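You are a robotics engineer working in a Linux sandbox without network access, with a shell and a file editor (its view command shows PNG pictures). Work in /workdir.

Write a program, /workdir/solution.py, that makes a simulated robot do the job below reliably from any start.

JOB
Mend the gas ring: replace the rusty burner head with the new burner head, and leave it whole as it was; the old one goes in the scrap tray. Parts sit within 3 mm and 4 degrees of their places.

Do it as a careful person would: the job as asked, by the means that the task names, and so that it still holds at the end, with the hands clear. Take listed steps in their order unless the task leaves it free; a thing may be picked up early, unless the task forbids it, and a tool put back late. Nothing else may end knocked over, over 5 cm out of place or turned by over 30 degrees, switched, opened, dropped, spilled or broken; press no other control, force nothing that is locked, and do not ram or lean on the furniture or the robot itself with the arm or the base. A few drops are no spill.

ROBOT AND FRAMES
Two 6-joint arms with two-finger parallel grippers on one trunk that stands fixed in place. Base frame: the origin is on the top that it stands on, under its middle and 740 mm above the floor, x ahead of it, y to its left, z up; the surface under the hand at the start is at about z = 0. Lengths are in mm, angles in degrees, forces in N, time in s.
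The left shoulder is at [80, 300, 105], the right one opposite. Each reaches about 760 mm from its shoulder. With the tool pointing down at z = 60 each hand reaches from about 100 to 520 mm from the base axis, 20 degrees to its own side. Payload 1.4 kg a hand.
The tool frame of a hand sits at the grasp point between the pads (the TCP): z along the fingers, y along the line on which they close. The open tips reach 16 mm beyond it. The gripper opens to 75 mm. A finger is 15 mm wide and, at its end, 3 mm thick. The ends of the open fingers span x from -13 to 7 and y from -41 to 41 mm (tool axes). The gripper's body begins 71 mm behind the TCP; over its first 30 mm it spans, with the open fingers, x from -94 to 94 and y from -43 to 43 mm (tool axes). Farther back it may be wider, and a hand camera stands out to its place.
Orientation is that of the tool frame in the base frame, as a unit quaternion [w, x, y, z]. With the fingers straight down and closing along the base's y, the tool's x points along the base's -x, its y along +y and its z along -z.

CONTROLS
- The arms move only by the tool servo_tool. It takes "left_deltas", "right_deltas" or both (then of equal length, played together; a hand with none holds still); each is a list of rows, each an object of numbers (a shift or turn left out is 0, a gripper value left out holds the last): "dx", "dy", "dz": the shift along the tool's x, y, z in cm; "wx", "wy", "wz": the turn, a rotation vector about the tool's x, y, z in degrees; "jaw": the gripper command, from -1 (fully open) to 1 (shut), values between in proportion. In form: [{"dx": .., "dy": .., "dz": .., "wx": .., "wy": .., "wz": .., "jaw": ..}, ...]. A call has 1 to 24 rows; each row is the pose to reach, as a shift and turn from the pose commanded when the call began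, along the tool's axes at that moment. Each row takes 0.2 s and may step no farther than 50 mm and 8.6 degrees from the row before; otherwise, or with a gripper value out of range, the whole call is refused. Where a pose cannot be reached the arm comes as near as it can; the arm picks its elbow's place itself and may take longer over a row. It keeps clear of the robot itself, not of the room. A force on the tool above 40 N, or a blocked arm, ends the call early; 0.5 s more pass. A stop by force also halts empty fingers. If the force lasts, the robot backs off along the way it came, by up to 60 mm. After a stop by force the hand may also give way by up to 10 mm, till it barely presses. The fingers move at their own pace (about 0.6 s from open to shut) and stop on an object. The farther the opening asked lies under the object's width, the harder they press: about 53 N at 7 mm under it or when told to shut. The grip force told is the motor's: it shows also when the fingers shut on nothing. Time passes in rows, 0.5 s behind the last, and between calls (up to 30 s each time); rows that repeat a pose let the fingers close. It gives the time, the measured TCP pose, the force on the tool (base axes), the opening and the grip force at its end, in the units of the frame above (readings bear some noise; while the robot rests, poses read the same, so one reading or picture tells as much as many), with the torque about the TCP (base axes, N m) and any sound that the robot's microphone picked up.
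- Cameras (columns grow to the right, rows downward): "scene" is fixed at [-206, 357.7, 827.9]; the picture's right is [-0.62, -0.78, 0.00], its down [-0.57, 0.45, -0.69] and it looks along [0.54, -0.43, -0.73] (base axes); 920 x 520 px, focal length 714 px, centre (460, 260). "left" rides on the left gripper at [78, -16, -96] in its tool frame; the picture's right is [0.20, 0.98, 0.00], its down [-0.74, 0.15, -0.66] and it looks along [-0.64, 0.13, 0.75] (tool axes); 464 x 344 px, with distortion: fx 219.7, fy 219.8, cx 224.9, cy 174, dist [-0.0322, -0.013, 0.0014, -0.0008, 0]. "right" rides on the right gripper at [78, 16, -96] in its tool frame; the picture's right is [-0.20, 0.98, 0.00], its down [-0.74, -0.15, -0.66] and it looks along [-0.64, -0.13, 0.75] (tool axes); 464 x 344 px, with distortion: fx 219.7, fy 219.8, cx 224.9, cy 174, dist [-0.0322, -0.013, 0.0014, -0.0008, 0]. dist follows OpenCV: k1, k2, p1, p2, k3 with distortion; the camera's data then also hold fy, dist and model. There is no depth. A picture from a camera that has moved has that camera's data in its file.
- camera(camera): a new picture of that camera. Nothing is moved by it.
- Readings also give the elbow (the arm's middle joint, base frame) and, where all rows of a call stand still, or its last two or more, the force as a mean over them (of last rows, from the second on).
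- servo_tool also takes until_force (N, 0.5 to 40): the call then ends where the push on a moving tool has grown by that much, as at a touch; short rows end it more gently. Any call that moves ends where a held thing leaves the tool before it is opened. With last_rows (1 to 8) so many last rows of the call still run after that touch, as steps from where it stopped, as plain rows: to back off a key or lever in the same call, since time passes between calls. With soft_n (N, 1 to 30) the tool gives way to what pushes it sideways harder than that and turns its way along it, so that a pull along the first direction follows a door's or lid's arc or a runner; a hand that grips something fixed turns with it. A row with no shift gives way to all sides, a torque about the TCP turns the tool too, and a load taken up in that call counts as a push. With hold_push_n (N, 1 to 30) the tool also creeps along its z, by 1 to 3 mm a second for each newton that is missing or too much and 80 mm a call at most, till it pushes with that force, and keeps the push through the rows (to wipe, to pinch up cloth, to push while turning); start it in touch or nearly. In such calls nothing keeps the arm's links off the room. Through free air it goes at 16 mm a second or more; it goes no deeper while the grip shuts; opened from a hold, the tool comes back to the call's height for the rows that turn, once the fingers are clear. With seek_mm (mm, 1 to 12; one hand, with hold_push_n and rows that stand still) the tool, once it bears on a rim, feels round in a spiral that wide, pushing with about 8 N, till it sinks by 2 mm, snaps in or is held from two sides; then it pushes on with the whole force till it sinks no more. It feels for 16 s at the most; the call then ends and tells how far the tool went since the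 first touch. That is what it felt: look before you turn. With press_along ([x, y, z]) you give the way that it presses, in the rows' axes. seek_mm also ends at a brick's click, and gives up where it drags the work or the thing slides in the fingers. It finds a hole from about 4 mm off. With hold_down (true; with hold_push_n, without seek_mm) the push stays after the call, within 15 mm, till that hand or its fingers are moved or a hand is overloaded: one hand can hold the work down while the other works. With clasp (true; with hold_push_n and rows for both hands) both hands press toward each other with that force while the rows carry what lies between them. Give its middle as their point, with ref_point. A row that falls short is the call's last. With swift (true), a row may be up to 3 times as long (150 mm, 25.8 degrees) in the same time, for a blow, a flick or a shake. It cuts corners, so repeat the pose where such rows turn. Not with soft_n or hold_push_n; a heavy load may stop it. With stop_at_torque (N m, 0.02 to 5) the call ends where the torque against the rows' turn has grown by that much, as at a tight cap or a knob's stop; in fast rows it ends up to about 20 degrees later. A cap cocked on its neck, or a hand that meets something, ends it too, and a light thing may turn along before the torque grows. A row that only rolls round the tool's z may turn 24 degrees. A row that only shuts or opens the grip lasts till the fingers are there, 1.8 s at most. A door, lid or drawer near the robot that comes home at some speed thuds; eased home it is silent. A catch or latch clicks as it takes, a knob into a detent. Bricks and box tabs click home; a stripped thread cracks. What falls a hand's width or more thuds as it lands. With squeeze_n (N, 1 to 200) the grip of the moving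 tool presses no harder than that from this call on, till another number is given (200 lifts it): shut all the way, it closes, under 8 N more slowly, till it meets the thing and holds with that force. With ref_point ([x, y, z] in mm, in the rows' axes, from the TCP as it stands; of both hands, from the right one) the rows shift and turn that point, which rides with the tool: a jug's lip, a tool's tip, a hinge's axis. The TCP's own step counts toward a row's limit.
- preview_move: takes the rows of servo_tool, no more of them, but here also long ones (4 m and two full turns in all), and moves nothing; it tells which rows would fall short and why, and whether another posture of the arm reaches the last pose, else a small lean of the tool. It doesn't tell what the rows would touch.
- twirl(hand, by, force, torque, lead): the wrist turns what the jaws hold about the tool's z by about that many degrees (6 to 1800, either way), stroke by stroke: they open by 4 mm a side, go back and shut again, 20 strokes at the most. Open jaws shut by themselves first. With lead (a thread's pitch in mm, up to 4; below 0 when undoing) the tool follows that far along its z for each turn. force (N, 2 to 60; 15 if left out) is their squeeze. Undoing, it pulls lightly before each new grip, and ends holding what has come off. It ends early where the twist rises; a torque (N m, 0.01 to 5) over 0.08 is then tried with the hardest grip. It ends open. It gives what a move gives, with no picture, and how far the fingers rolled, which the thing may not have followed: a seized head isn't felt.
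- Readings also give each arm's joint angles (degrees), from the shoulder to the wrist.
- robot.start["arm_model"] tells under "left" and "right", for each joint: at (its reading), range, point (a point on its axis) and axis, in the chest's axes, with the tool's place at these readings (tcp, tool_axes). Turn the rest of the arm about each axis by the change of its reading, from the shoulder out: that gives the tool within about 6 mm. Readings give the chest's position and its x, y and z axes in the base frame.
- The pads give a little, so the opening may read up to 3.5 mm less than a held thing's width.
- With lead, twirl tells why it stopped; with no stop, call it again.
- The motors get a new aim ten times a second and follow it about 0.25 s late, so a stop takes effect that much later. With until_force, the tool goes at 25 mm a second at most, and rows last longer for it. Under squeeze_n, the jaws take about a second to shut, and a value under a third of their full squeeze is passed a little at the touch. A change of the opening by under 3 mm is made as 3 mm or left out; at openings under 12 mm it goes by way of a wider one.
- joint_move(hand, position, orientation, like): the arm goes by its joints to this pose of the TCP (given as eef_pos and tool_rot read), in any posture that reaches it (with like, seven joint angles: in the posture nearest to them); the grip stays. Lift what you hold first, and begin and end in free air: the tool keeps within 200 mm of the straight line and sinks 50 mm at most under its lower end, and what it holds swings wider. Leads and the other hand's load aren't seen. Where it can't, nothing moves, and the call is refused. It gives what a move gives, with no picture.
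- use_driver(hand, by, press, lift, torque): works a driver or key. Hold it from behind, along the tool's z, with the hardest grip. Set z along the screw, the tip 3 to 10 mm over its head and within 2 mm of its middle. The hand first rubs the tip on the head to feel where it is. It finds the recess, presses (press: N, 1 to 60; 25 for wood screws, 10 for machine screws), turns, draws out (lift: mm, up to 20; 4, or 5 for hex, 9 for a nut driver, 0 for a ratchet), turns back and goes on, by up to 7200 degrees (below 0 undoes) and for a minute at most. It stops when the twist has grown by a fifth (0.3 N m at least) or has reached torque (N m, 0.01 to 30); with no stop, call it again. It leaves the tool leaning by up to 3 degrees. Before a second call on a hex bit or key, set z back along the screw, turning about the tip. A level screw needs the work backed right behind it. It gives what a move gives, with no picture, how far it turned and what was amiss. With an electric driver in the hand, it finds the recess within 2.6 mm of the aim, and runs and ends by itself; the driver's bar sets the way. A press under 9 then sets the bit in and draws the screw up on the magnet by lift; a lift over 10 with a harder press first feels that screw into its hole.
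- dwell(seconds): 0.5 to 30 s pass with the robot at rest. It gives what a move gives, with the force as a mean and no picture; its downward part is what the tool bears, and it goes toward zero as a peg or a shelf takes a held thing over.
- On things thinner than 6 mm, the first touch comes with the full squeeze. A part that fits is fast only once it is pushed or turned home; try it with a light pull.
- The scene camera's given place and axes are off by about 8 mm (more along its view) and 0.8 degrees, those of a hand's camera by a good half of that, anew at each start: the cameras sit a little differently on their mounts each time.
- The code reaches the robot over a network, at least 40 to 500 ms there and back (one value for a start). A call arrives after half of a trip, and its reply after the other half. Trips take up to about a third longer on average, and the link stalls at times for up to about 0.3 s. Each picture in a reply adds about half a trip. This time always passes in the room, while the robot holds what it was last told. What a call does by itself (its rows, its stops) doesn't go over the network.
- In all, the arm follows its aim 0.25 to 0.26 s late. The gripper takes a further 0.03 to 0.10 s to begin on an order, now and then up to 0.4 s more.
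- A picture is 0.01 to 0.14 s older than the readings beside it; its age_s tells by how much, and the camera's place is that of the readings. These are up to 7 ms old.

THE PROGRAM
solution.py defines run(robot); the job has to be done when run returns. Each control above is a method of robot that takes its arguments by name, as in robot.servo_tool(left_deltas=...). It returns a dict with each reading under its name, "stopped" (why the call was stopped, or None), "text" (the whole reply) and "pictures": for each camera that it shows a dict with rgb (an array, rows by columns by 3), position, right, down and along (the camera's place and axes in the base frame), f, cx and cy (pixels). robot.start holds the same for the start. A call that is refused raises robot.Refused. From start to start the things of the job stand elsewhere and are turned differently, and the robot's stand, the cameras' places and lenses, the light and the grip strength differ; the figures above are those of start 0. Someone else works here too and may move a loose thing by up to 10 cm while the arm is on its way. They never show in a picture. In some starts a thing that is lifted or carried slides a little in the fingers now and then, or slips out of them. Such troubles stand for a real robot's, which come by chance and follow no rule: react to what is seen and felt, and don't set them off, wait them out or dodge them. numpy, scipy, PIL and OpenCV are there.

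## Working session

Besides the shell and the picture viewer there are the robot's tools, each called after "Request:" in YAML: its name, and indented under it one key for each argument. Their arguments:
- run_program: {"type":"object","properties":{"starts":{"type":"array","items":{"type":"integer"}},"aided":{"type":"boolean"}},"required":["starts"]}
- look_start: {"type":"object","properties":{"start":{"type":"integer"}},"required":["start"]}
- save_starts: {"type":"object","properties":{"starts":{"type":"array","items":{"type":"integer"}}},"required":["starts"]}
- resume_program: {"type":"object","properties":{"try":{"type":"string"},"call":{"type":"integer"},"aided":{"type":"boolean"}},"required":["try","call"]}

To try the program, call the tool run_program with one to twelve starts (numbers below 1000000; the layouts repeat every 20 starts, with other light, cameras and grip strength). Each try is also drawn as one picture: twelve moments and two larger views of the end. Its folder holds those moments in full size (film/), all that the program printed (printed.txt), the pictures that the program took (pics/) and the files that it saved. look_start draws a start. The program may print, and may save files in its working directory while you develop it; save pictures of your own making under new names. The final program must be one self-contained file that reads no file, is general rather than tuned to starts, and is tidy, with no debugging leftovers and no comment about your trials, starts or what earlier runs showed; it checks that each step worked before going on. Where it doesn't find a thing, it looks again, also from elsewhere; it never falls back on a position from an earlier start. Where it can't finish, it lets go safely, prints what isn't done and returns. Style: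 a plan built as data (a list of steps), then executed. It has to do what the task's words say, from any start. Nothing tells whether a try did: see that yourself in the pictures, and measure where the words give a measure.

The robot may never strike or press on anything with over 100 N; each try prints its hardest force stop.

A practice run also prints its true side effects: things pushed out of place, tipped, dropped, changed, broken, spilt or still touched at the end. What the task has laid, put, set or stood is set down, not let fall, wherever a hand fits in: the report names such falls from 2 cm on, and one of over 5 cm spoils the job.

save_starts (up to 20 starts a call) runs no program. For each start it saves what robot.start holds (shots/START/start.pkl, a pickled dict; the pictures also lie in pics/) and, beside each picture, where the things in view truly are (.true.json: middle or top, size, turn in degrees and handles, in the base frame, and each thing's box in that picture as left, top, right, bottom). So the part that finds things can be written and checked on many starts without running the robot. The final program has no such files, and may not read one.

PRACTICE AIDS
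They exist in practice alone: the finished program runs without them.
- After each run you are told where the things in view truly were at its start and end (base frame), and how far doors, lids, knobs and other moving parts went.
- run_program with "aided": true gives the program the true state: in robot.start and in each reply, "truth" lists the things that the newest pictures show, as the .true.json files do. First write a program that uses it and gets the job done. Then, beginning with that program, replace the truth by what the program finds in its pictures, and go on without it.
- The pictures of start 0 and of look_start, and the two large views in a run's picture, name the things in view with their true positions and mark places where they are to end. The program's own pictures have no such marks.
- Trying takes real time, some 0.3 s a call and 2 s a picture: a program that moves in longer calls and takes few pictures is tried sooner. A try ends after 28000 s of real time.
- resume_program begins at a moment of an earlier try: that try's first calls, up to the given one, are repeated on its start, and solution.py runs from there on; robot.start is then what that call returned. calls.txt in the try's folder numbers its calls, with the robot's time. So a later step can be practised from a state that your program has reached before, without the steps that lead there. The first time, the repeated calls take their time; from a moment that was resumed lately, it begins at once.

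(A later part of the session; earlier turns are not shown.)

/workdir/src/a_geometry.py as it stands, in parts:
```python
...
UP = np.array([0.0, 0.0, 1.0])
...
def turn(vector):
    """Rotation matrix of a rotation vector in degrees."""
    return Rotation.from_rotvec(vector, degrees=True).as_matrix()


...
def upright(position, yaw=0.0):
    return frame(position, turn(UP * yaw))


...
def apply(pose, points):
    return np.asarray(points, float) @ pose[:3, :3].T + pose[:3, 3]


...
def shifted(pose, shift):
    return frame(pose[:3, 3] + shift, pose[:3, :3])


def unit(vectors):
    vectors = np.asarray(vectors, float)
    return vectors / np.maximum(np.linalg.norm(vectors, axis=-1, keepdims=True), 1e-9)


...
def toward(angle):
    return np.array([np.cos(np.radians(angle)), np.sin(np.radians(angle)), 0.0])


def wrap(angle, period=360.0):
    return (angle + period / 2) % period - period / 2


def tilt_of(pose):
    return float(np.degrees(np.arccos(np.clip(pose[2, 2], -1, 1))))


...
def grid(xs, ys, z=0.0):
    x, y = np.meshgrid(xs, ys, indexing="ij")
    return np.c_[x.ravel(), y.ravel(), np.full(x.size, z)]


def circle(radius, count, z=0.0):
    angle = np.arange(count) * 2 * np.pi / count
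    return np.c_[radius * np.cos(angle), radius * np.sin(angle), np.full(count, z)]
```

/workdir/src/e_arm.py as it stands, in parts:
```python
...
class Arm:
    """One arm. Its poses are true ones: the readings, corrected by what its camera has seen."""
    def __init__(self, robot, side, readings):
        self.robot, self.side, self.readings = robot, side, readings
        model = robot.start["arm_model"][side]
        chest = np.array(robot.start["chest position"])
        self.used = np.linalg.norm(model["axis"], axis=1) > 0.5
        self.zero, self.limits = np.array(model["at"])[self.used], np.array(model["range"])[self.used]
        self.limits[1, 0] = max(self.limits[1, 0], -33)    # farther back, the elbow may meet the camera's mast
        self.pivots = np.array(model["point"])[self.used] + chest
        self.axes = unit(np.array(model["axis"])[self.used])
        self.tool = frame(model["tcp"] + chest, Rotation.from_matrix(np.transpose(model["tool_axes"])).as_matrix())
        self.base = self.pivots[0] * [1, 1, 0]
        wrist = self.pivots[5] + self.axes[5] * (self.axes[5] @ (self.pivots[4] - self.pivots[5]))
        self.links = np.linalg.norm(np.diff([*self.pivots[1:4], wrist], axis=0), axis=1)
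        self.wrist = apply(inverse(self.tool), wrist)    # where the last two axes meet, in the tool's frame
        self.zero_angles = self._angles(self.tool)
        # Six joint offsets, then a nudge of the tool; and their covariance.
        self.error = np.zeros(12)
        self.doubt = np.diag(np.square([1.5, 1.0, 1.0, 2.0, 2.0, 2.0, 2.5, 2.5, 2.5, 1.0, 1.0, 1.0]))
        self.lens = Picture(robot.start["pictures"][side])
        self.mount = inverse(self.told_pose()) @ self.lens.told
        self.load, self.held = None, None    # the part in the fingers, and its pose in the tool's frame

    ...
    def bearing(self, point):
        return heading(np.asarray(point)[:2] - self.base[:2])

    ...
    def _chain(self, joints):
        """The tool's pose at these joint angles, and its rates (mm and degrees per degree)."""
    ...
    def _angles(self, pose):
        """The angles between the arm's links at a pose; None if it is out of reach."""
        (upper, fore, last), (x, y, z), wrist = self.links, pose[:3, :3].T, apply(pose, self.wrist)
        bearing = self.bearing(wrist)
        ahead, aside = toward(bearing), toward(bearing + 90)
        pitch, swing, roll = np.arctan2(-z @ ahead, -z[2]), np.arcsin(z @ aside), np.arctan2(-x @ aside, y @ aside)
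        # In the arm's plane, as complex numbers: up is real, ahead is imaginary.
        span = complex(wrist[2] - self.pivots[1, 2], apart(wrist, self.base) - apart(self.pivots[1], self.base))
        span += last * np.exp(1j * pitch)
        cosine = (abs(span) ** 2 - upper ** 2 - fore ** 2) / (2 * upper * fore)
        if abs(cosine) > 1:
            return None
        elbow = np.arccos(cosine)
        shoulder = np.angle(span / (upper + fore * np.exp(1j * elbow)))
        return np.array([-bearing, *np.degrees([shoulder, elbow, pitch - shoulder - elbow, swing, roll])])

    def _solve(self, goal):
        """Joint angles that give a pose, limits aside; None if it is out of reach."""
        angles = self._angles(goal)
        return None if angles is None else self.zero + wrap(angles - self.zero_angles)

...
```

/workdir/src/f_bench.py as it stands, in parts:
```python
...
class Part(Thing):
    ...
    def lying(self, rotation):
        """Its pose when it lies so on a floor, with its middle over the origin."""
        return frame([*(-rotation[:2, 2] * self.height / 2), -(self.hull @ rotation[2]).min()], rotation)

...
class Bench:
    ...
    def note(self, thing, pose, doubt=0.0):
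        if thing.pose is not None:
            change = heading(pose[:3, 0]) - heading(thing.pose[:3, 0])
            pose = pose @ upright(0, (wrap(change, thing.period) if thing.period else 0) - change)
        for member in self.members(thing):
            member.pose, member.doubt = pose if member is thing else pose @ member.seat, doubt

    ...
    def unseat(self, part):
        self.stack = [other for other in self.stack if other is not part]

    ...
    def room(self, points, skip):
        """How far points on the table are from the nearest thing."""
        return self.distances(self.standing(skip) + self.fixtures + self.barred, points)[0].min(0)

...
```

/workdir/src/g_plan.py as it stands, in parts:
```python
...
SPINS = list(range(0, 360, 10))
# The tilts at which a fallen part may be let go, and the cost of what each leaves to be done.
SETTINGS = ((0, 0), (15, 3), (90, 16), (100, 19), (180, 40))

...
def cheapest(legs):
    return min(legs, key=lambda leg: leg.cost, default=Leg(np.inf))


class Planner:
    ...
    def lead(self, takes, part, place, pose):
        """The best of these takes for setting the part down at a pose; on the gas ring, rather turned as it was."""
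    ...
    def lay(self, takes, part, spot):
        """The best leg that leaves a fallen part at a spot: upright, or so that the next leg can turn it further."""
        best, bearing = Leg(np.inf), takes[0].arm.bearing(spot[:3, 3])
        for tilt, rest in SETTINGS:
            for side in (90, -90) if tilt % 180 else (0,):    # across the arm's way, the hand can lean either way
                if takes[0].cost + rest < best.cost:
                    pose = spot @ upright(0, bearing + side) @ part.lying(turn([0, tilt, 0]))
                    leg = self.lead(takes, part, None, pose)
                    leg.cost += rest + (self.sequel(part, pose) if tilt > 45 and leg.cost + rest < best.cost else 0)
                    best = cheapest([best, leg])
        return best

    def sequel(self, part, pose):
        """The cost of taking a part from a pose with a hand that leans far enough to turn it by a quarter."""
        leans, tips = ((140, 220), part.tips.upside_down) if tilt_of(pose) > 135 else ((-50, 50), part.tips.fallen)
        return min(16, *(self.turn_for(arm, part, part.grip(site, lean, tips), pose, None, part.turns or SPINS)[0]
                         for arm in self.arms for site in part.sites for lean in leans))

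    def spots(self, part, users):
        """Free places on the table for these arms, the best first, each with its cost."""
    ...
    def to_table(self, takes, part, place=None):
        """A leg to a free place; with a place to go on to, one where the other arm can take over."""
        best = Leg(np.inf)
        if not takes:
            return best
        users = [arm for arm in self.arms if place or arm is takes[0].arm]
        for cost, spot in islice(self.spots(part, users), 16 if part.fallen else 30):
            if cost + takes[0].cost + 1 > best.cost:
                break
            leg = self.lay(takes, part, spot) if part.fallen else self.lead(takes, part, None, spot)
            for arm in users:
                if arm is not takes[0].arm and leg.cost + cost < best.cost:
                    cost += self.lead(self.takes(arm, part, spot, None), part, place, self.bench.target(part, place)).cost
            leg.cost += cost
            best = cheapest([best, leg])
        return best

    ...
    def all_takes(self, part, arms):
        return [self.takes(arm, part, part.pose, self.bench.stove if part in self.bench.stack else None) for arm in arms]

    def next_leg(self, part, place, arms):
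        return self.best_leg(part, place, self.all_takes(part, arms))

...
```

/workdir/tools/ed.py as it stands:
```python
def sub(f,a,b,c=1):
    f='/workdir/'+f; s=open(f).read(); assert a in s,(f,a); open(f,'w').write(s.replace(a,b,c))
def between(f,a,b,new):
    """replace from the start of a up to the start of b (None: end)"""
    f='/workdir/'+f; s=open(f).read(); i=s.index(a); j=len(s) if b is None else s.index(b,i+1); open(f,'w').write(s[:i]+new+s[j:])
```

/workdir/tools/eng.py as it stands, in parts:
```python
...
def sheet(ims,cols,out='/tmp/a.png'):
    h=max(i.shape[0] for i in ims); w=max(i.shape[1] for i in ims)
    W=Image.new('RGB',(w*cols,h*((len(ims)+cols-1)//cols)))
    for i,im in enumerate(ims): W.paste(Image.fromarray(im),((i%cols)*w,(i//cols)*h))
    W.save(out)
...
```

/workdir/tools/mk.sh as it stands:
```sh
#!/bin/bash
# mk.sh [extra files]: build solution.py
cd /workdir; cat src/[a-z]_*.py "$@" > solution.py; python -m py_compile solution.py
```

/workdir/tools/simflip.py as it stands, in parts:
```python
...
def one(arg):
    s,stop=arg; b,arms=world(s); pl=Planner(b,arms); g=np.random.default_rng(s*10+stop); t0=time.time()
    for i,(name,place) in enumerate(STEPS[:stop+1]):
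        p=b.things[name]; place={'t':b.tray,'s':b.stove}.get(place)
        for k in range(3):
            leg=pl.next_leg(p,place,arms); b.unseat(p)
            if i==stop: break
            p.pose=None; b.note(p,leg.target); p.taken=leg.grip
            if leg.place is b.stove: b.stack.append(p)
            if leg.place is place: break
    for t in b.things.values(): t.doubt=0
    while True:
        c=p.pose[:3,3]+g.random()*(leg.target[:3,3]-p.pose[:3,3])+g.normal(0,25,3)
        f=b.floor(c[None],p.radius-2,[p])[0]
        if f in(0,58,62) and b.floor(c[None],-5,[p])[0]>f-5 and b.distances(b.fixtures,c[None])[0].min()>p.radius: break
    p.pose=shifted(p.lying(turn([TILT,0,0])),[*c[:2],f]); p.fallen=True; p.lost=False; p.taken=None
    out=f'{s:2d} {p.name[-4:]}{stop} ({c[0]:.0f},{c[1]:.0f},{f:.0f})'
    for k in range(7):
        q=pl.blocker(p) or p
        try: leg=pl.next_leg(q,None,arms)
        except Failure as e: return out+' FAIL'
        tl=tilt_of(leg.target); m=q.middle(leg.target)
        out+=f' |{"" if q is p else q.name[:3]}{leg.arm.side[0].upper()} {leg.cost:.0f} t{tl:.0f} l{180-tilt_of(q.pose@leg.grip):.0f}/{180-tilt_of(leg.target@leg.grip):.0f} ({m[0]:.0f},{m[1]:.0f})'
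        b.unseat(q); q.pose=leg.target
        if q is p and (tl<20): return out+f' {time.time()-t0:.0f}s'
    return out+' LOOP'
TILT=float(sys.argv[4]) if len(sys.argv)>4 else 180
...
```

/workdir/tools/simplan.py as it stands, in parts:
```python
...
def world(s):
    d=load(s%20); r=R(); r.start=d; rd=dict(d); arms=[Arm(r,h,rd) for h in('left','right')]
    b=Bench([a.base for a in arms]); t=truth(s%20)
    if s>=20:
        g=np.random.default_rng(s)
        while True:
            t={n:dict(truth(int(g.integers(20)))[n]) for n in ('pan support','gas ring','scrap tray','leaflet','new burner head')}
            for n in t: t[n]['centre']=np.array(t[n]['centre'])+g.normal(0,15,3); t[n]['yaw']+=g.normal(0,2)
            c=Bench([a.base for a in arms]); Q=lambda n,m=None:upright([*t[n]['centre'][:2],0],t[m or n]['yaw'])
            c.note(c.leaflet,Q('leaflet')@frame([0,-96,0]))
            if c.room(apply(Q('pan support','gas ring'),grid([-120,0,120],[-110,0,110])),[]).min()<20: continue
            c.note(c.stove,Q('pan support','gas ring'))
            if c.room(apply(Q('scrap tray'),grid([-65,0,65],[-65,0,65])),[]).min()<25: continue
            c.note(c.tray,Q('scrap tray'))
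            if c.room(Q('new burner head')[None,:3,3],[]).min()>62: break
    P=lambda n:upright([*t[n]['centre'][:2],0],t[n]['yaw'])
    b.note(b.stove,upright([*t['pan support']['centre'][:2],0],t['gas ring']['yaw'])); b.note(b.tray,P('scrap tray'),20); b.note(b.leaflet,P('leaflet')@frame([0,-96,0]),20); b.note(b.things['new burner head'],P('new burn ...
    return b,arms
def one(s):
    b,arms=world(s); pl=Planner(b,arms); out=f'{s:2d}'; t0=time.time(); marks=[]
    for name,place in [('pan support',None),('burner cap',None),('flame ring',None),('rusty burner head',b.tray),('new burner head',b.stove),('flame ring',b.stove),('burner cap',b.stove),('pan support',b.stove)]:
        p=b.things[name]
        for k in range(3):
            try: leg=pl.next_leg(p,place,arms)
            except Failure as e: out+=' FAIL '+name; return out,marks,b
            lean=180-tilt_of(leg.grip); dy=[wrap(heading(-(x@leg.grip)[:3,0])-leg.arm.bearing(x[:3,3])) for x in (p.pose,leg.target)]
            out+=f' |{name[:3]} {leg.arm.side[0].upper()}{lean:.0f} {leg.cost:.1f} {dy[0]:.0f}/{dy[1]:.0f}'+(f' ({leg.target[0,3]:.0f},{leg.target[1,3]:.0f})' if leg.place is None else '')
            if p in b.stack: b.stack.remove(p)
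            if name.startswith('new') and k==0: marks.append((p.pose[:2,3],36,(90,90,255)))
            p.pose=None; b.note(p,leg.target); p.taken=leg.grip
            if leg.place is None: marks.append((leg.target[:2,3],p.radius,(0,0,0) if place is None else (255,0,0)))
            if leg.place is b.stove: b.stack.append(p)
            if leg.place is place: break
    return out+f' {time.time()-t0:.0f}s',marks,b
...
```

```bash
cd /workdir/tools && export OMP_NUM_THREADS=1 OPENBLAS_NUM_THREADS=1 && python - <<'E'
from ed import *
sub('src/e_arm.py','np.array([-bearing, *np','np.array([bearing, *np')
sub('src/e_arm.py','self.zero + wrap(angles - self.zero_angles)','self.zero + self.senses * wrap(angles - self.zero_angles)')
sub('src/e_arm.py','''        self.zero_angles = self._angles(self.tool)
''','''        self.zero_angles, self.senses = self._angles(self.tool), np.sign(self.axes[range(6), [2, 1, 1, 1, 0, 2]])
''')
E
python - <<'E'
from simplan import *
g=np.random.default_rng(0)
for s in (0,3,7):
    b,arms=world(s)
    for a in arms:
        err=[];t=0
        for i in range(500):
            lim=a.limits.copy(); lim[1]=(-30,100); lim[2]=(25,170)
            q=g.uniform(lim[:,0],lim[:,1]); P=a._chain(q)[0]
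            if (apply(P,a.wrist)-a.base)@toward(a.senses[0]*q[0])<60: continue
            t0=time.time(); j=a._solve(P); t+=time.time()-t0
            err.append(np.abs(j-q) if j is not None else np.full(6,99))
        err=np.array(err); print(s,a.side,len(err),np.percentile(err,[99],axis=0).round(2).tolist(),t/len(err))
E
time python simflip.py 0 20 '(1,2,6,5)'
```

```text
0 left 472 [[0.01, 0.02, 0.03, 0.06, 0.01, 0.04]] 3.465707019224005e-05
0 right 465 [[0.03, 0.05, 0.09, 0.23, 0.03, 0.19]] 3.3975929342290405e-05
3 left 464 [[0.01, 0.03, 0.06, 0.04, 0.01, 0.02]] 3.48615235295789e-05
3 right 466 [[0.03, 0.04, 0.06, 0.11, 0.03, 0.1]] 3.435632189967602e-05
7 left 467 [[0.02, 0.06, 0.12, 0.06, 0.02, 0.04]] 3.526757054461657e-05
7 right 468 [[0.03, 0.05, 0.09, 0.06, 0.03, 0.05]] 3.4115762792081914e-05
 0  cap1 (435,327,0) |L 47 t180 l10/10 (556,407) |L 43 t180 l20/20 (556,407) |L 43 t180 l20/20 (556,407) |L 43 t180 l20/20 (556,407) |L 43 t180 l20/20 (556,407) |L 43 t180 l20/20 (556,407) |L 43 t180 l20/20 (556,407) LOOP
 1 ring2 (323,185,62) |R 29 t90 l40/51 (268,-373) |R 7 t0 l51/40 (256,-421) 6s
 2  cap6 (205,315,0) |L 45 t100 l40/41 (148,-97) |L 12 t15 l40/45 (148,-97) 2s
 3 ring5 (521,416,0) |L 29 t100 l40/57 (556,395) |L 12 t15 l44/45 (556,443) 2s
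 4  cap1 (426,398,0) |L 44 t180 l10/10 (520,455) |L 43 t180 l20/20 (520,455) |L 43 t180 l20/20 (520,455) |L 43 t180 l20/20 (520,455) |L 43 t180 l20/20 (520,455) |L 43 t180 l20/20 (520,455) |L 43 t180 l20/20 (520,455) LOOP
 5 ring2 (269,-237,0) |R 23 t90 l40/50 (220,-145) |R 7 t0 l50/40 (220,-145) 5s
 6  cap6 (267,243,58) |L 30 t90 l50/41 (244,-121) |R 7 t15 l44/35 (244,-169) 3s
 7 ring5 (237,405,0) |L 27 t90 l40/51 (172,-109) |R 5 t0 l50/40 (196,-121) 3s
 8  cap1 (343,-203,0) |R 39 t100 l40/40 (304,-289) |R 17 t15 l40/45 (316,-337) 1s
 9 ring2 (433,232,0) |L 32 t100 l30/52 (148,-121) |R 10 t15 l50/35 (196,-133) 4s
10  cap6 (238,367,0) |L 44 t100 l40/41 (148,-97) |R 23 t90 l35/41 (208,-133) |R 8 t15 l40/38 (256,-157) 3s
11 ring5 (401,-145,0) |R 21 t90 l40/50 (256,-205) |R 6 t0 l50/40 (256,-205) 4s
12  cap1 (276,383,0) |L 51 t180 l10/10 (196,-13) |R 39 t100 l40/40 (172,11) |L 23 t90 l40/40 (172,-61) |R 8 t15 l40/35 (196,-37) 4s
13 ring2 (183,424,0) |L 31 t90 l40/53 (124,-109) |R 10 t15 l30/47 (328,-385) 4s
14  cap6 (301,202,62) |R 31 t90 l50/40 (280,-337) |R 9 t15 l36/45 (268,-433) 3s
15 ring5 (173,435,0) |L 31 t90 l40/53 (124,-109) |R 9 t15 l48/47 (328,-397) 4s
16  cap1 (421,299,0) |L 46 t180 l10/10 (124,-109) |R 40 t100 l40/40 (292,-325) |R 11 t15 l40/45 (328,-409) 3s
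17 ring2 (193,412,0) |L 31 t90 l40/56 (388,-109) |R 5 t0 l61/40 (268,-421) 4s
18  cap6 (256,183,0) |L 46 t100 l40/40 (232,443) |L 29 t90 l22/36 (448,407) |L 12 t15 l41/35 (232,443) 3s
19 ring5 (190,478,0) |L 26 t90 l40/51 (172,-73) |R 6 t0 l51/40 (172,-85) 3s
real	0m39.025s
user	1m13.845s
sys	0m0.131s
```

```bash
cd /workdir/tools && export OMP_NUM_THREADS=1 OPENBLAS_NUM_THREADS=1 && cat > /tmp/t1.py <<'E'
import sys; sys.path.insert(0,'/workdir/tools')
from simplan import *
ims=[]
for s,c in((0,(556,407)),(4,(520,455))):
    b,arms=world(s); pl=Planner(b,arms)
    p=b.things['pan support']; leg=pl.next_leg(p,None,arms); b.unseat(p); p.pose=None; b.note(p,leg.target)
    for t in b.things.values(): t.doubt=0
    p=b.things['burner cap']; b.unseat(p); p.pose=shifted(p.lying(turn([180,0,0])),[*c,0]); p.fallen=True
    takes=pl.all_takes(p,arms)[0]
    print([(round(t.cost,1),round(180-tilt_of(p.pose@t.grip))) for t in takes])
    G=grid(np.arange(700,-70,-2.),np.arange(650,-600,-2.))
    im=np.where((b.room(G,[])<=0)[:,None],150,240).repeat(3,1).astype(np.uint8).reshape(385,-1,3).copy()
    for cost,spot in islice(pl.spots(p,[arms[0]]),30):
        o=[]
        for tilt in(90,100):
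            for side in(90,-90):
                pose=spot@upright(0,arms[0].bearing(spot[:3,3])+side)@p.lying(turn([0,tilt,0]))
                o.append((round(pl.lead(takes,p,None,pose).cost),round(pl.sequel(p,pose))) if pl.lead(takes,p,None,pose).cost<99 else None)
        print(round(cost,1),spot[:2,3],o)
        cv2.circle(im,(int((650-spot[1,3])/2),int((700-spot[0,3])/2)),4,(255,0,0),1)
    ims.append(im)
sheet(ims,2)
E
python /tmp/t1.py
```

```text
[(np.float64(0.3), 20), (np.float64(0.6), 30), (np.float64(0.6), 10), (np.float64(1.5), 40), (np.float64(3.3), 20), (np.float64(3.6), 30), (np.float64(4.0), 10), (np.float64(4.5), 40)]
2.1 [544. 359.] [None, None, (10, 16), (7, 16)]
2.3 [556. 407.] [None, None, None, None]
3.5 [544. 455.] [None, None, None, None]
3.9 [496. 347.] [None, None, None, (14, 16)]
4.0 [532. 311.] [None, None, None, (7, 16)]
4.4 [508. 395.] [None, None, (4, 16), (10, 16)]
5.4 [496. 443.] [None, None, (4, 16), None]
5.7 [292. -49.] [None, None, None, None]
5.9 [448. 335.] [None, None, None, None]
6.0 [340. -49.] [None, None, (6, 16), None]
6.2 [388. -37.] [None, None, (12, 16), None]
6.2 [496. 275.] [None, None, None, (6, 16)]
6.5 [184. 479.] [None, None, None, None]
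6.5 [460. 383.] [None, None, None, None]
6.7 [100.  83.] [None, None, None, None]
6.7 [496. 491.] [None, None, (7, 16), None]
6.7 [124.  23.] [None, None, None, None]
6.9 [436. -25.] [None, None, (16, 16), None]
7.1 [244. -25.] [None, None, None, None]
7.3 [544. 263.] [None, None, None, (7, 16)]
7.8 [352.  -1.] [None, None, (6, 16), None]
7.9 [172.  11.] [None, None, None, None]
7.9 [304.  -1.] [None, None, (8, 16), None]
8.1 [136. 503.] [None, None, (5, 16), None]
8.3 [256. -85.] [None, None, None, (4, 16)]
8.3 [400.  11.] [None, None, (6, 16), None]
8.5 [220. 515.] [None, None, None, None]
8.7 [544. 503.] [None, None, None, None]
8.7 [448. 503.] [None, None, None, None]
8.7 [460.  23.] [None, None, (8, 16), None]
[(np.float64(0.3), 20), (np.float64(0.4), 10), (np.float64(0.6), 30), (np.float64(1.0), 40), (np.float64(3.3), 20), (np.float64(3.6), 30), (np.float64(3.6), 10), (np.float64(4.0), 40)]
2.3 [472. 455.] [None, None, None, None]
3.1 [520. 455.] [None, None, None, None]
3.8 [436. 419.] [None, None, None, None]
4.5 [256. -49.] [None, None, None, (5, 16)]
4.8 [340. -25.] [None, None, (4, 16), None]
5.1 [424. 467.] [None, None, (7, 16), None]
5.1 [388. -13.] [None, None, None, None]
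5.1 [160. -13.] [None, None, None, None]
5.3 [484. 407.] [None, None, None, (7, 16)]
5.6 [208. -37.] [None, None, None, (6, 16)]
5.8 [292. -13.] [None, None, (3, 16), None]
5.9 [436. 371.] [None, None, None, (6, 16)]
6.1 [556. 419.] [None, None, None, None]
6.2 [388. 383.] [None, None, None, None]
6.4 [124.  47.] [None, None, None, None]
6.6 [424.  23.] [None, None, (6, 16), None]
6.7 [256. -97.] [None, None, None, (5, 16)]
6.8 [304. -61.] [None, None, (3, 16), (3, 16)]
7.0 [352.  23.] [None, None, (3, 16), None]
7.0 [244.  -1.] [None, None, (5, 16), None]
7.1 [460. 503.] [None, None, (4, 16), None]
7.6 [112. -37.] [None, None, None, (3, 16)]
7.7 [172.  35.] [None, None, None, None]
7.7 [508. 503.] [None, None, None, None]
7.9 [400. 515.] [None, None, (3, 16), None]
8.0 [136.  95.] [None, None, None, None]
8.0 [424. -49.] [None, None, None, None]
8.1 [304.  35.] [None, None, (5, 16), None]
8.2 [376. -61.] [None, None, None, None]
8.4 [ 256. -145.] [None, None, None, None]
```

View /tmp/a.png

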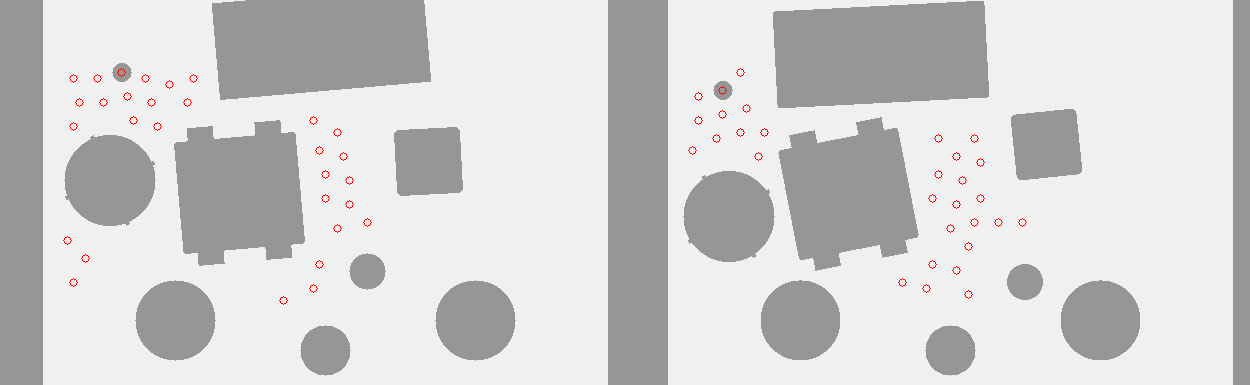

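```bash
cd /workdir/tools && export OMP_NUM_THREADS=1 OPENBLAS_NUM_THREADS=1 && python - <<'E'
from ed import *
sub('src/g_plan.py','''# The tilts at which a fallen part may be let go, and the cost of what each leaves to be done.
SETTINGS = ((0, 0), (15, 3), (90, 16), (100, 19), (180, 40))''','''# How a fallen part may be laid: its tilt as it is let go and as it comes to rest, and the cost of what is left to do.
SETTINGS = ((0, 0, 0), (15, 0, 3), (90, 90, 16), (100, 90, 19), (180, 180, 50))''')
between('src/g_plan.py','        for tilt, rest in SETTINGS:','    def sequel(','''        for tilt, resting, rest in SETTINGS:
            for side in (90, -90) if tilt % 180 else (0,):    # across the arm's way, the hand can lean either way
                if takes[0].cost + rest < best.cost:
                    let_go, at_rest = (spot @ upright(0, bearing + side) @ part.lying(turn([0, angle, 0]))
                                       for angle in (tilt, resting))
                    leg = self.lead(takes, part, None, let_go)
                    leg.cost += rest + (self.sequel(part, at_rest) if resting and leg.cost + rest < best.cost else 0)
                    best = cheapest([best, leg])
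        return best

''')
sub('src/g_plan.py','16 if part.fallen else 30','30')
sub('tools/simflip.py','''b.unseat(q); q.pose=leg.target
''','''b.unseat(q); q.pose=leg.target
        if 95<tl<105: ax=unit(np.cross(UP,q.pose[:3,2])); q.pose=shifted(q.lying(turn(-10*ax)@q.pose[:3,:3]),[*m[:2],0])
''')
E
time python simflip.py 0 60 '(1,6,2,1,6,5,1)'
```

```text
 0  cap1 (435,327,0) |L 39 t100 l40/40 (508,395) |L 13 t15 l41/35 (556,407) 2s
 1  cap6 (385,144,62) |R 32 t100 l40/41 (244,-181) |L 11 t15 l41/36 (160,-145) 5s
 2 ring2 (462,298,0) |L 28 t90 l40/51 (160,-109) |R 5 t0 l50/40 (208,-133) 4s
 3  cap1 (283,435,0) |L 32 t100 l40/41 (556,395) |L 12 t15 l36/45 (556,443) 2s
 4  cap6 (380,311,58) |L 29 t90 l50/40 (196,-61) |R 7 t15 l40/35 (220,-73) 4s
 5 ring5 (267,-139,0) |R 22 t90 l40/51 (220,-145) |R 5 t0 l50/40 (256,-181) 7s
 6  cap1 (286,236,62) |R 31 t90 l50/40 (280,-301) |R 7 t15 l40/42 (340,-409) 5s
 7  cap1 (368,200,62) |L 35 t90 l60/36 (112,-109) |R 9 t15 l40/35 (280,-433) 4s
 8  cap6 (329,-134,0) |R 27 t100 l40/41 (328,-313) |R 7 t15 l40/44 (388,-229) 2s
 9 ring2 (433,232,0) |L 32 t100 l30/52 (148,-121) |R 7 t0 l50/40 (196,-133) 4s
10  cap1 (189,450,0) |L 30 t100 l40/43 (256,-157) |R 8 t15 l44/35 (256,-157) 2s
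11  cap6 (253,417,0) |L 31 t100 l40/40 (112,-133) |R 9 t15 l41/35 (256,-193) 2s
12 ring5 (215,30,0) |R 21 t90 l40/51 (196,-25) |R 5 t0 l51/40 (196,-25) 7s
13  cap1 (417,303,0) |L 43 t100 l40/40 (124,-109) |L 17 t15 l44/35 (124,-109) 3s
14  cap1 (472,358,0) |L 36 t100 l40/40 (124,-121) |L 15 t15 l41/35 (124,-121) 3s
15  cap6 (360,420,0) |L 56 t180 l10/10 (472,443) |L 38 t100 l40/40 (124,-109) |R 13 t15 l36/45 (328,-361) 4s
16 ring2 (268,-288,0) |R 21 t90 l40/51 (280,-361) |R 4 t0 l51/40 (304,-409) 6s
17  cap1 (419,222,0) |L 40 t100 l40/43 (304,-169) |R 8 t15 l44/35 (256,-433) 3s
18  cap6 (256,183,0) |L 37 t100 l40/40 (448,407) |L 12 t15 l41/35 (232,443) 3s
19 ring5 (190,478,0) |L 26 t90 l40/51 (172,-73) |R 6 t0 l51/40 (172,-85) 5s
20  cap1 (217,400,0) |L 34 t100 l40/41 (100,-85) |R 12 t15 l44/36 (232,-433) 3s
21  cap1 (247,272,62) |R 30 t90 l50/40 (424,-169) |R 8 t15 l40/44 (460,-205) 4s
22  cap6 (372,208,58) |R 30 t100 l40/40 (232,-169) |R 9 t15 l44/35 (268,-205) 4s
23 ring2 (427,191,0) |L 31 t90 l40/51 (112,-109) |R 12 t15 l36/47 (232,-433) 4s
24  cap1 (379,224,62) |L 32 t90 l60/36 (124,-85) |R 10 t15 l41/35 (400,-169) 5s
25  cap6 (225,439,0) |L 30 t100 l40/40 (124,-121) |R 8 t15 l41/35 (172,-97) 3s
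26 ring5 (458,348,0) |L 27 t90 l40/51 (184,-109) |R 5 t0 l51/40 (268,-145) 3s
27  cap1 (344,389,0) |L 36 t100 l40/40 (328,-49) |L 12 t15 l41/36 (376,-37) 3s
28  cap1 (273,267,58) |R 29 t90 l60/36 (496,-157) |R 9 t15 l41/35 (496,-169) 5s
29  cap6 (251,209,58) |R 27 t90 l50/40 (232,-157) |R 8 t15 l40/38 (280,-157) 5s
30 ring2 (418,200,62) |L 30 t90 l50/48 (112,-109) |R 9 t15 l31/47 (328,-385) 4s
31  cap1 (246,189,62) |L 33 t90 l60/36 (556,383) |L 13 t15 l31/45 (556,443) 5s
32  cap6 (492,387,0) |L 31 t100 l40/40 (124,-109) |R 8 t15 l40/35 (172,-85) 2s
33 ring5 (365,390,0) |L 29 t100 l40/41 (364,407) |L 12 t15 l41/36 (244,455) 4s
34  cap1 (234,287,0) |R 31 t100 l40/40 (496,-229) |R 10 t15 l41/35 (496,-229) 2s
35  cap1 (383,156,62) |R 33 t100 l40/41 (196,-133) |R 10 t15 l44/35 (196,-133) 4s
36  cap6 (264,399,0) |L 32 t100 l40/40 (136,-109) |R 8 t15 l41/35 (280,-145) 2s
37 ring2 (269,56,0) |R 20 t90 l40/51 (256,-25) |R 3 t0 l51/40 (292,-73) 7s
38  cap1 (221,403,0) |L 30 t100 l40/40 (196,-49) |R 8 t15 l40/35 (340,-385) 2s
39  cap6 (354,210,62) |L 32 t100 l40/41 (184,-109) |R 8 t15 l41/35 (208,-109) 4s
40 ring5 (514,409,0) |L 29 t90 l40/51 (148,-109) |R 5 t0 l53/40 (280,-205) 3s
41  cap1 (256,411,0) |L 33 t100 l40/40 (100,-121) |R 9 t15 l40/35 (436,-325) 3s
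42  cap1 (398,205,0) |L 43 t100 l40/40 (112,-145) |R 9 t15 l44/35 (232,-169) 2s
43  cap6 (274,435,0) |L 32 t100 l40/41 (556,395) |L 12 t15 l36/45 (556,443) 2s
44 ring2 (255,350,0) |L 29 t90 l40/61 (556,395) |L 11 t15 l61/42 (556,443) 5s
45  cap1 (390,342,0) |L 31 t100 l40/40 (460,371) |L 11 t15 l40/35 (460,371) 2s
46  cap6 (261,406,0) |L 29 t100 l40/41 (196,-121) |R 8 t15 l44/35 (208,-133) 2s
47 ring5 (187,480,0) |L 28 t90 l40/56 (304,-169) |R 5 t0 l61/40 (268,-217) 6s
48  cap1 (257,416,0) |L 29 t100 l40/40 (184,-61) |R 8 t15 l40/35 (208,-97) 2s
49  cap1 (275,401,0) |L 32 t100 l40/40 (304,-85) |R 7 t15 l44/35 (304,-397) 2s
50  cap6 (385,260,0) FAIL
51 ring2 (502,466,0) |L 33 t100 l40/52 (364,-133) |R 5 t0 l61/40 (280,-253) 3s
52  cap1 (469,278,0) |L 31 t100 l40/40 (148,-97) |R 8 t15 l41/35 (196,-73) 2s
53  cap6 (387,246,0) |L 38 t100 l40/40 (112,-109) |R 8 t15 l40/35 (160,-97) 3s
54 ring5 (195,408,0) |L 27 t90 l40/51 (148,-109) |R 6 t0 l53/40 (280,-421) 5s
55  cap1 (432,337,0) |L 32 t100 l40/43 (328,-133) |R 7 t15 l44/35 (280,-373) 2s
56  cap1 (414,331,0) |L 31 t100 l40/40 (508,347) |L 9 t15 l40/44 (508,395) 2s
57  cap6 (302,237,0) |L 38 t100 l40/40 (508,407) |L 12 t15 l36/45 (556,443) 2s
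58 ring2 (494,395,0) |L 28 t90 l40/50 (184,-97) |R 5 t0 l56/40 (196,-121) 4s
59  cap1 (355,159,58) |R 27 t90 l50/40 (208,-85) |R 8 t15 l40/42 (196,-37) 4s
real	1m47.104s
user	3m26.940s
sys	0m0.294s
```

```bash
cd /workdir/tools && export OMP_NUM_THREADS=1 OPENBLAS_NUM_THREADS=1 && time python simplan.py 0 20 | cut -c1-260; cd .. && tools/mk.sh exp/dbg.py
```

```text
 0 |pan L8 2.1 -13/-3 (340,431) |bur L8 1.7 0/-0 (484,335) |fla L8 3.6 -4/-23 (520,443) |rus L8 1.9 0/-0 (292,-37) |rus R8 0.3 20/0 |new L8 0.0 0/0 |fla L8 0.6 -23/-4 |bur L8 0.0 -0/0 |pan L8 0.3 -3/-13 0s
 1 |pan L8 2.2 26/-5 (364,371) |bur L16 3.4 0/20 (448,251) |fla L8 3.5 -5/-7 (208,467) |rus R16 0.7 0/0 |new R16 0.7 -0/0 |fla L8 0.7 -8/-6 |bur L16 1.3 20/0 |pan L8 0.9 -5/26 0s
 2 |pan L8 1.9 -23/-4 (364,383) |bur L8 3.0 0/-40 (220,455) |fla L8 5.2 2/42 (544,419) |rus R24 2.4 0/-1 |new R24 2.4 0/-0 |fla L8 1.6 43/3 |bur L8 1.0 -40/0 |pan L8 0.7 -4/-23 0s
 3 |pan L8 1.9 -29/-5 (376,323) |bur L8 2.0 0/-20 (280,455) |fla L8 3.3 -2/-2 (496,455) |rus R16 1.3 -0/40 |new R16 0.7 -0/-0 |fla L8 0.1 -2/-2 |bur L8 0.3 -20/0 |pan L8 0.8 -5/-29 0s
 4 |pan L8 3.2 -13/-2 (268,443) |bur L8 1.7 0/20 (424,407) |fla L8 4.2 -4/0 (376,-1) |rus L8 1.0 0/-0 (172,-1) |rus R8 0.0 -0/-0 |new L8 1.4 40/-0 |fla L8 0.0 -3/-7 |bur L8 0.3 20/0 |pan L8 0.4 -2/-13 0s
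 5 |pan L8 1.9 -28/-5 (388,347) |bur L8 2.0 0/-20 (268,455) |fla R16 4.9 16/16 (256,-445) |rus R16 0.8 0/-0 |new R16 0.8 -0/-0 |fla R16 2.2 13/13 |bur L8 0.3 -20/0 |pan L8 0.8 -5/-28 0s
 6 |pan L8 1.5 -14/-4 (364,395) |bur L8 2.9 0/-40 (220,455) |fla L8 5.0 3/43 (544,407) |rus R24 2.4 0/-0 |new L8 0.0 -0/0 |fla L8 1.4 43/3 |bur L8 0.7 -40/0 |pan L8 0.3 -4/-14 0s
 7 |pan L8 2.4 -42/-4 (376,395) |bur L8 2.9 0/-0 (448,251) |fla L8 3.2 -0/-46 (208,467) |rus R24 2.4 -0/-1 |new L16 0.7 0/-0 |fla L8 0.7 -14/32 |bur L8 1.4 0/0 |pan L8 1.2 -4/-42 0s
 8 |pan L8 2.9 -35/8 (316,335) |bur R16 1.8 0/-0 (352,-229) |fla R8 2.1 -19/0 (340,-349) |rus R16 0.7 0/-0 |new R8 1.2 60/-0 |fla R8 0.5 -0/-19 |bur R8 0.6 0/1 |pan L8 1.3 8/-35 0s
 9 |pan L8 1.6 -16/-5 (364,347) |bur L8 2.5 0/-20 (244,455) |fla L8 4.1 3/42 (544,323) |rus R16 0.7 0/-0 |new R16 1.0 20/-0 |fla L8 0.9 42/3 |bur L8 0.6 -20/0 |pan L8 0.5 -5/-16 0s
10 |pan L8 1.7 -10/-4 (376,371) |bur L16 3.0 0/-20 (232,455) |fla L8 4.9 3/2 (532,335) |rus R24 2.4 0/0 |new L8 0.1 -0/-0 |fla L8 1.0 2/3 |bur L16 1.0 -19/1 |pan L8 0.6 -4/-10 0s
11 |pan L8 2.2 -35/6 (388,371) |bur L8 2.5 -0/-20 (244,455) |fla R16 4.4 -20/-3 (424,-145) |rus R16 1.0 0/0 |new L8 0.3 20/-0 |fla R16 2.4 -3/-20 |bur L8 0.6 -20/-0 |pan L8 1.0 6/-35 0s
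12 |pan L8 3.9 40/-6 (400,443) |bur L8 2.3 0/-40 (232,455) |fla L8 4.6 1/-15 (220,23) |rus L8 2.5 0/-0 (124,-61) |rus R8 0.7 -0/40 |new L8 0.0 0/0 |fla L8 0.3 -2/14 |bur L8 0.8 -40/0 |pan L8 1.3 -6/40 0s
13 |pan L8 1.4 6/-4 (352,395) |bur L8 2.5 0/-0 (460,287) |fla L8 3.9 -5/-49 (196,467) |rus R24 2.4 0/-0 |new L16 0.7 0/-0 |fla L8 0.7 -49/-5 |bur L8 0.6 0/0 |pan L8 0.2 -4/6 0s
14 |pan L8 1.8 18/-4 (328,395) |bur L8 3.4 0/-20 (472,455) |fla L8 4.7 -5/-48 (184,479) |rus R16 1.0 0/-0 |new R16 3.0 80/-0 |fla L8 0.7 -48/-5 |bur L8 0.4 -20/0 |pan L8 0.5 -4/18 0s
15 |pan L8 7.8 74/1 (304,-1) |bur L8 1.8 0/-40 (388,455) |fla L8 2.6 -5/-7 (232,467) |rus L8 4.1 0/-0 (184,-121) |rus R8 0.3 -0/-20 |new L8 1.4 20/0 |fla L8 0.9 -7/-5 |bur L8 0.7 -40/0 |pan L8 2.8 1/74 0s
16 |pan L8 2.3 37/-4 (340,407) |bur L8 1.4 0/-0 (412,263) |fla R16 4.2 -18/0 (316,-301) |rus R16 0.8 0/-0 |new R16 0.8 -0/-0 |fla R16 2.3 0/-18 |bur L8 0.3 0/0 |pan L8 1.0 -4/37 0s
17 |pan L8 2.0 -29/-4 (352,383) |bur L8 3.3 0/-0 (436,251) |fla L8 3.8 -2/-48 (196,467) |rus R16 2.0 0/-0 |new L8 0.0 -0/0 |fla L8 1.0 -48/-2 |bur L8 1.8 -0/0 |pan L8 0.8 -4/-29 0s
18 |pan L8 1.4 -7/-7 (352,263) |bur L8 1.9 0/-0 (340,431) |fla L8 2.3 -4/-8 (232,455) |rus R8 0.1 0/-0 |new R8 0.1 0/0 |fla L8 0.1 -8/-4 |bur L8 0.1 -0/0 |pan L8 0.3 -7/-7 0s
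19 |pan L8 2.0 -23/-3 (400,419) |bur L8 2.2 0/-20 (244,455) |fla L8 5.2 -3/-49 (160,491) |rus R24 3.1 0/-1 |new L8 0.0 0/-0 |fla L8 0.8 -49/-3 |bur L8 0.6 -20/0 |pan L8 0.7 -3/-23 0s
real	0m3.844s
user	0m6.572s
sys	0m0.245s
```

Request:
run_program:
  starts: [40,41,42,43,44,45]

```text
start 40: the program ran to its end; ended at 445 s after 283 calls; force stops 0; side effects: none; picture: runs/016_start40/film.png
truly, at the start (base frame, mm): gas ring middle [327.0, 173.0, 39.0], turned -85.0 degrees; new burner head middle [158.0, -84.0, 17.0], turned -86.0 degrees; flame ring middle [315.0, 172.0, 94.0], turned -85.0 degrees; burner cap middle [315.0, 172.0, 99.0], turned -85.0 degrees; pan support middle [315.0, 172.0, 93.0], turned -85.0 degrees; rusty burner head middle [315.0, 172.0, 79.0], turned -85.0 degrees; scrap tray top [378.0, -206.0, 4.0], turned 93.0 degrees; scrap tray middle [378.0, -206.0, 16.0], turned 93.0 degrees; gas ring knob middle [203.0, 103.0, 34.0], turned to 0.0 degrees (shut 0.0, open 90.0); leaflet middle [615.0, 8.0, 133.0], turned -85.0 degrees
truly, at the end (base frame, mm): gas ring middle [327.0, 173.0, 39.0], turned -85.0 degrees; new burner head middle [316.0, 173.0, 79.0], turned 8.0 degrees; flame ring middle [315.0, 173.0, 94.0], turned -66.0 degrees; burner cap middle [316.0, 172.0, 99.0], turned -55.0 degrees; pan support middle [315.0, 173.0, 93.0], turned 4.0 degrees; rusty burner head middle [381.0, -205.0, 21.0], turned -169.0 degrees; scrap tray top [378.0, -206.0, 4.0], turned 93.0 degrees; scrap tray middle [378.0, -206.0, 16.0], turned 93.0 degrees; gas ring knob middle [203.0, 103.0, 34.0], turned to 0.0 degrees (shut 0.0, open 90.0)
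truly, parts that move: gas ring knob turns from 0 (shut) to 90 (open) degrees: 0 at the start, 0 to 0 on the way, 0 at the end

start 41: the program ran to its end; ended at 381 s after 267 calls; force stops 0; side effects: none; picture: runs/016_start41/film.png
truly, at the start (base frame, mm): gas ring middle [336.0, 72.0, 39.0], turned -60.0 degrees; new burner head middle [267.0, -199.0, 17.0], turned 33.0 degrees; flame ring middle [326.0, 66.0, 94.0], turned -60.0 degrees; burner cap middle [326.0, 66.0, 99.0], turned -60.0 degrees; pan support middle [326.0, 66.0, 93.0], turned -60.0 degrees; rusty burner head middle [326.0, 66.0, 79.0], turned -60.0 degrees; scrap tray top [450.0, -299.0, 4.0], turned -117.0 degrees; scrap tray middle [450.0, -299.0, 16.0], turned -117.0 degrees; leaflet middle [632.0, 132.0, 133.0], turned -88.0 degrees; gas ring knob middle [254.0, -45.0, 34.0], turned to 0.0 degrees (shut 0.0, open 90.0)
truly, at the end (base frame, mm): gas ring middle [336.0, 72.0, 39.0], turned -60.0 degrees; new burner head middle [326.0, 66.0, 79.0], turned 60.0 degrees; flame ring middle [325.0, 66.0, 94.0], turned 37.0 degrees; burner cap middle [326.0, 67.0, 99.0], turned -93.0 degrees; pan support middle [326.0, 65.0, 93.0], turned -60.0 degrees; rusty burner head middle [451.0, -301.0, 21.0], turned -116.0 degrees; scrap tray top [450.0, -299.0, 4.0], turned -117.0 degrees; scrap tray middle [450.0, -299.0, 16.0], turned -117.0 degrees; gas ring knob middle [254.0, -45.0, 34.0], turned to 0.0 degrees (shut 0.0, open 90.0); leaflet middle [632.0, 132.0, 133.0], turned -88.0 degrees
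truly, parts that move: gas ring knob turns from 0 (shut) to 90 (open) degrees: 0 at the start, 0 to 0 on the way, 0 at the end

start 42: the program ran to its end; ended at 875 s after 638 calls; force stops 0; side effects: none; picture: runs/016_start42/film.png
truly, at the start (base frame, mm): gas ring middle [356.0, 109.0, 39.0], turned -102.0 degrees; new burner head middle [392.0, -127.0, 17.0], turned -145.0 degrees; flame ring middle [344.0, 112.0, 94.0], turned -102.0 degrees; burner cap middle [344.0, 112.0, 99.0], turned -102.0 degrees; pan support middle [344.0, 112.0, 93.0], turned -102.0 degrees; rusty burner head middle [344.0, 112.0, 79.0], turned -102.0 degrees; scrap tray top [332.0, -348.0, 4.0], turned -57.0 degrees; scrap tray middle [332.0, -348.0, 16.0], turned -57.0 degrees; gas ring knob middle [217.0, 76.0, 34.0], turned to 0.0 degrees (shut 0.0, open 90.0); leaflet middle [637.0, 88.0, 133.0], turned -89.0 degrees
truly, at the end (base frame, mm): gas ring middle [356.0, 109.0, 39.0], turned -102.0 degrees; new burner head middle [345.0, 111.0, 79.0], turned -64.0 degrees; flame ring middle [346.0, 111.0, 94.0], turned -54.0 degrees; burner cap middle [346.0, 111.0, 99.0], turned 39.0 degrees; pan support middle [345.0, 110.0, 93.0], turned -12.0 degrees; rusty burner head middle [338.0, -352.0, 21.0], turned -161.0 degrees; scrap tray top [332.0, -348.0, 4.0], turned -57.0 degrees; scrap tray middle [332.0, -348.0, 16.0], turned -57.0 degrees; gas ring knob middle [217.0, 76.0, 34.0], turned to 0.0 degrees (shut 0.0, open 90.0)
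truly, parts that move: gas ring knob turns from 0 (shut) to 90 (open) degrees: 0 at the start, 0 to 0 on the way, 0 at the end
Trouble: the new burner head could not be lined up with the gas ring.
Trouble: the new burner head could not be lined up with the gas ring.
Trouble: the new burner head could not be lined up with the gas ring.
Trouble: the right arm was stopped: stopped in row 18 (right hand): the held thing left the tool; the commanded pose is now the measured one.
Trouble: the new burner head was not where it had been.
Trouble: the right hand did not get where it was to go.
Trouble: the new burner head did not go down to its place.
Trouble: the left arm was stopped: stopped in row 7 (left hand): the held thing left the tool; the commanded pose is now the measured one.

start 43: the program ran to its end; ended at 311 s after 242 calls; force stops 0; side effects: none; picture: runs/016_start43/film.png
truly, at the start (base frame, mm): gas ring middle [254.0, 80.0, 39.0], turned -123.0 degrees; new burner head middle [320.0, -236.0, 17.0], turned 112.0 degrees; flame ring middle [244.0, 87.0, 94.0], turned -123.0 degrees; burner cap middle [244.0, 87.0, 99.0], turned -123.0 degrees; pan support middle [244.0, 87.0, 93.0], turned -123.0 degrees; rusty burner head middle [244.0, 87.0, 79.0], turned -123.0 degrees; scrap tray top [239.0, -415.0, 4.0], turned -91.0 degrees; scrap tray middle [239.0, -415.0, 16.0], turned -91.0 degrees; leaflet middle [537.0, -48.0, 133.0], turned -91.0 degrees; gas ring knob middle [112.0, 100.0, 34.0], turned to 0.0 degrees (shut 0.0, open 90.0)
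truly, at the end (base frame, mm): gas ring middle [254.0, 80.0, 39.0], turned -123.0 degrees; new burner head middle [243.0, 87.0, 79.0], turned 172.0 degrees; flame ring middle [242.0, 86.0, 94.0], turned -60.0 degrees; burner cap middle [243.0, 86.0, 99.0], turned -79.0 degrees; pan support middle [244.0, 87.0, 93.0], turned -32.0 degrees; rusty burner head middle [239.0, -416.0, 21.0], turned 173.0 degrees; scrap tray top [239.0, -415.0, 4.0], turned -91.0 degrees; scrap tray middle [239.0, -415.0, 16.0], turned -91.0 degrees; gas ring knob middle [112.0, 100.0, 34.0], turned to 0.0 degrees (shut 0.0, open 90.0); leaflet middle [537.0, -48.0, 133.0], turned -91.0 degrees
truly, parts that move: gas ring knob turns from 0 (shut) to 90 (open) degrees: 0 at the start, 0 to 0 on the way, 0 at the end

start 44: the program ran to its end; ended at 444 s after 267 calls; force stops 0; side effects: none; picture: runs/016_start44/film.png
truly, at the start (base frame, mm): gas ring middle [324.0, 206.0, 39.0], turned -79.0 degrees; new burner head middle [137.0, -149.0, 17.0], turned -128.0 degrees; flame ring middle [313.0, 204.0, 94.0], turned -79.0 degrees; burner cap middle [313.0, 204.0, 99.0], turned -79.0 degrees; pan support middle [313.0, 204.0, 93.0], turned -79.0 degrees; rusty burner head middle [313.0, 204.0, 79.0], turned -79.0 degrees; scrap tray top [412.0, -192.0, 4.0], turned -84.0 degrees; scrap tray middle [412.0, -192.0, 16.0], turned -84.0 degrees; leaflet middle [591.0, 139.0, 133.0], turned -87.0 degrees; gas ring knob middle [208.0, 122.0, 34.0], turned to 0.0 degrees (shut 0.0, open 90.0)
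truly, at the end (base frame, mm): gas ring middle [324.0, 206.0, 39.0], turned -79.0 degrees; new burner head middle [313.0, 203.0, 79.0], turned -128.0 degrees; flame ring middle [313.0, 204.0, 94.0], turned -53.0 degrees; burner cap middle [313.0, 204.0, 99.0], turned -21.0 degrees; pan support middle [313.0, 204.0, 93.0], turned 11.0 degrees; rusty burner head middle [412.0, -191.0, 21.0], turned 178.0 degrees; scrap tray top [412.0, -192.0, 4.0], turned -84.0 degrees; scrap tray middle [412.0, -192.0, 16.0], turned -84.0 degrees; gas ring knob middle [208.0, 122.0, 34.0], turned to 0.0 degrees (shut 0.0, open 90.0); leaflet middle [591.0, 139.0, 133.0], turned -87.0 degrees
truly, parts that move: gas ring knob turns from 0 (shut) to 90 (open) degrees: 0 at the start, 0 to 0 on the way, 0 at the end

start 45: the program ran to its end; ended at 347 s after 251 calls; force stops 0; side effects: none; picture: runs/016_start45/film.png
truly, at the start (base frame, mm): gas ring middle [286.0, 94.0, 39.0], turned -116.0 degrees; new burner head middle [381.0, -155.0, 17.0], turned 86.0 degrees; flame ring middle [275.0, 100.0, 94.0], turned -116.0 degrees; burner cap middle [275.0, 100.0, 99.0], turned -116.0 degrees; pan support middle [275.0, 100.0, 93.0], turned -116.0 degrees; rusty burner head middle [275.0, 100.0, 79.0], turned -116.0 degrees; scrap tray top [421.0, -341.0, 4.0], turned -89.0 degrees; scrap tray middle [421.0, -341.0, 16.0], turned -89.0 degrees; gas ring knob middle [143.0, 97.0, 34.0], turned to 0.0 degrees (shut 0.0, open 90.0); leaflet middle [582.0, 11.0, 133.0], turned -95.0 degrees
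truly, at the end (base frame, mm): gas ring middle [286.0, 94.0, 39.0], turned -116.0 degrees; new burner head middle [275.0, 99.0, 79.0], turned 149.0 degrees; flame ring middle [275.0, 100.0, 94.0], turned -77.0 degrees; burner cap middle [275.0, 100.0, 99.0], turned -56.0 degrees; pan support middle [277.0, 99.0, 93.0], turned -27.0 degrees; rusty burner head middle [430.0, -343.0, 21.0], turned 177.0 degrees; scrap tray top [421.0, -341.0, 4.0], turned -89.0 degrees; scrap tray middle [421.0, -341.0, 16.0], turned -89.0 degrees; gas ring knob middle [143.0, 97.0, 34.0], turned to 0.0 degrees (shut 0.0, open 90.0)
truly, parts that move: gas ring knob turns from 0 (shut) to 90 (open) degrees: 0 at the start, 0 to 0 on the way, 0 at the end
```

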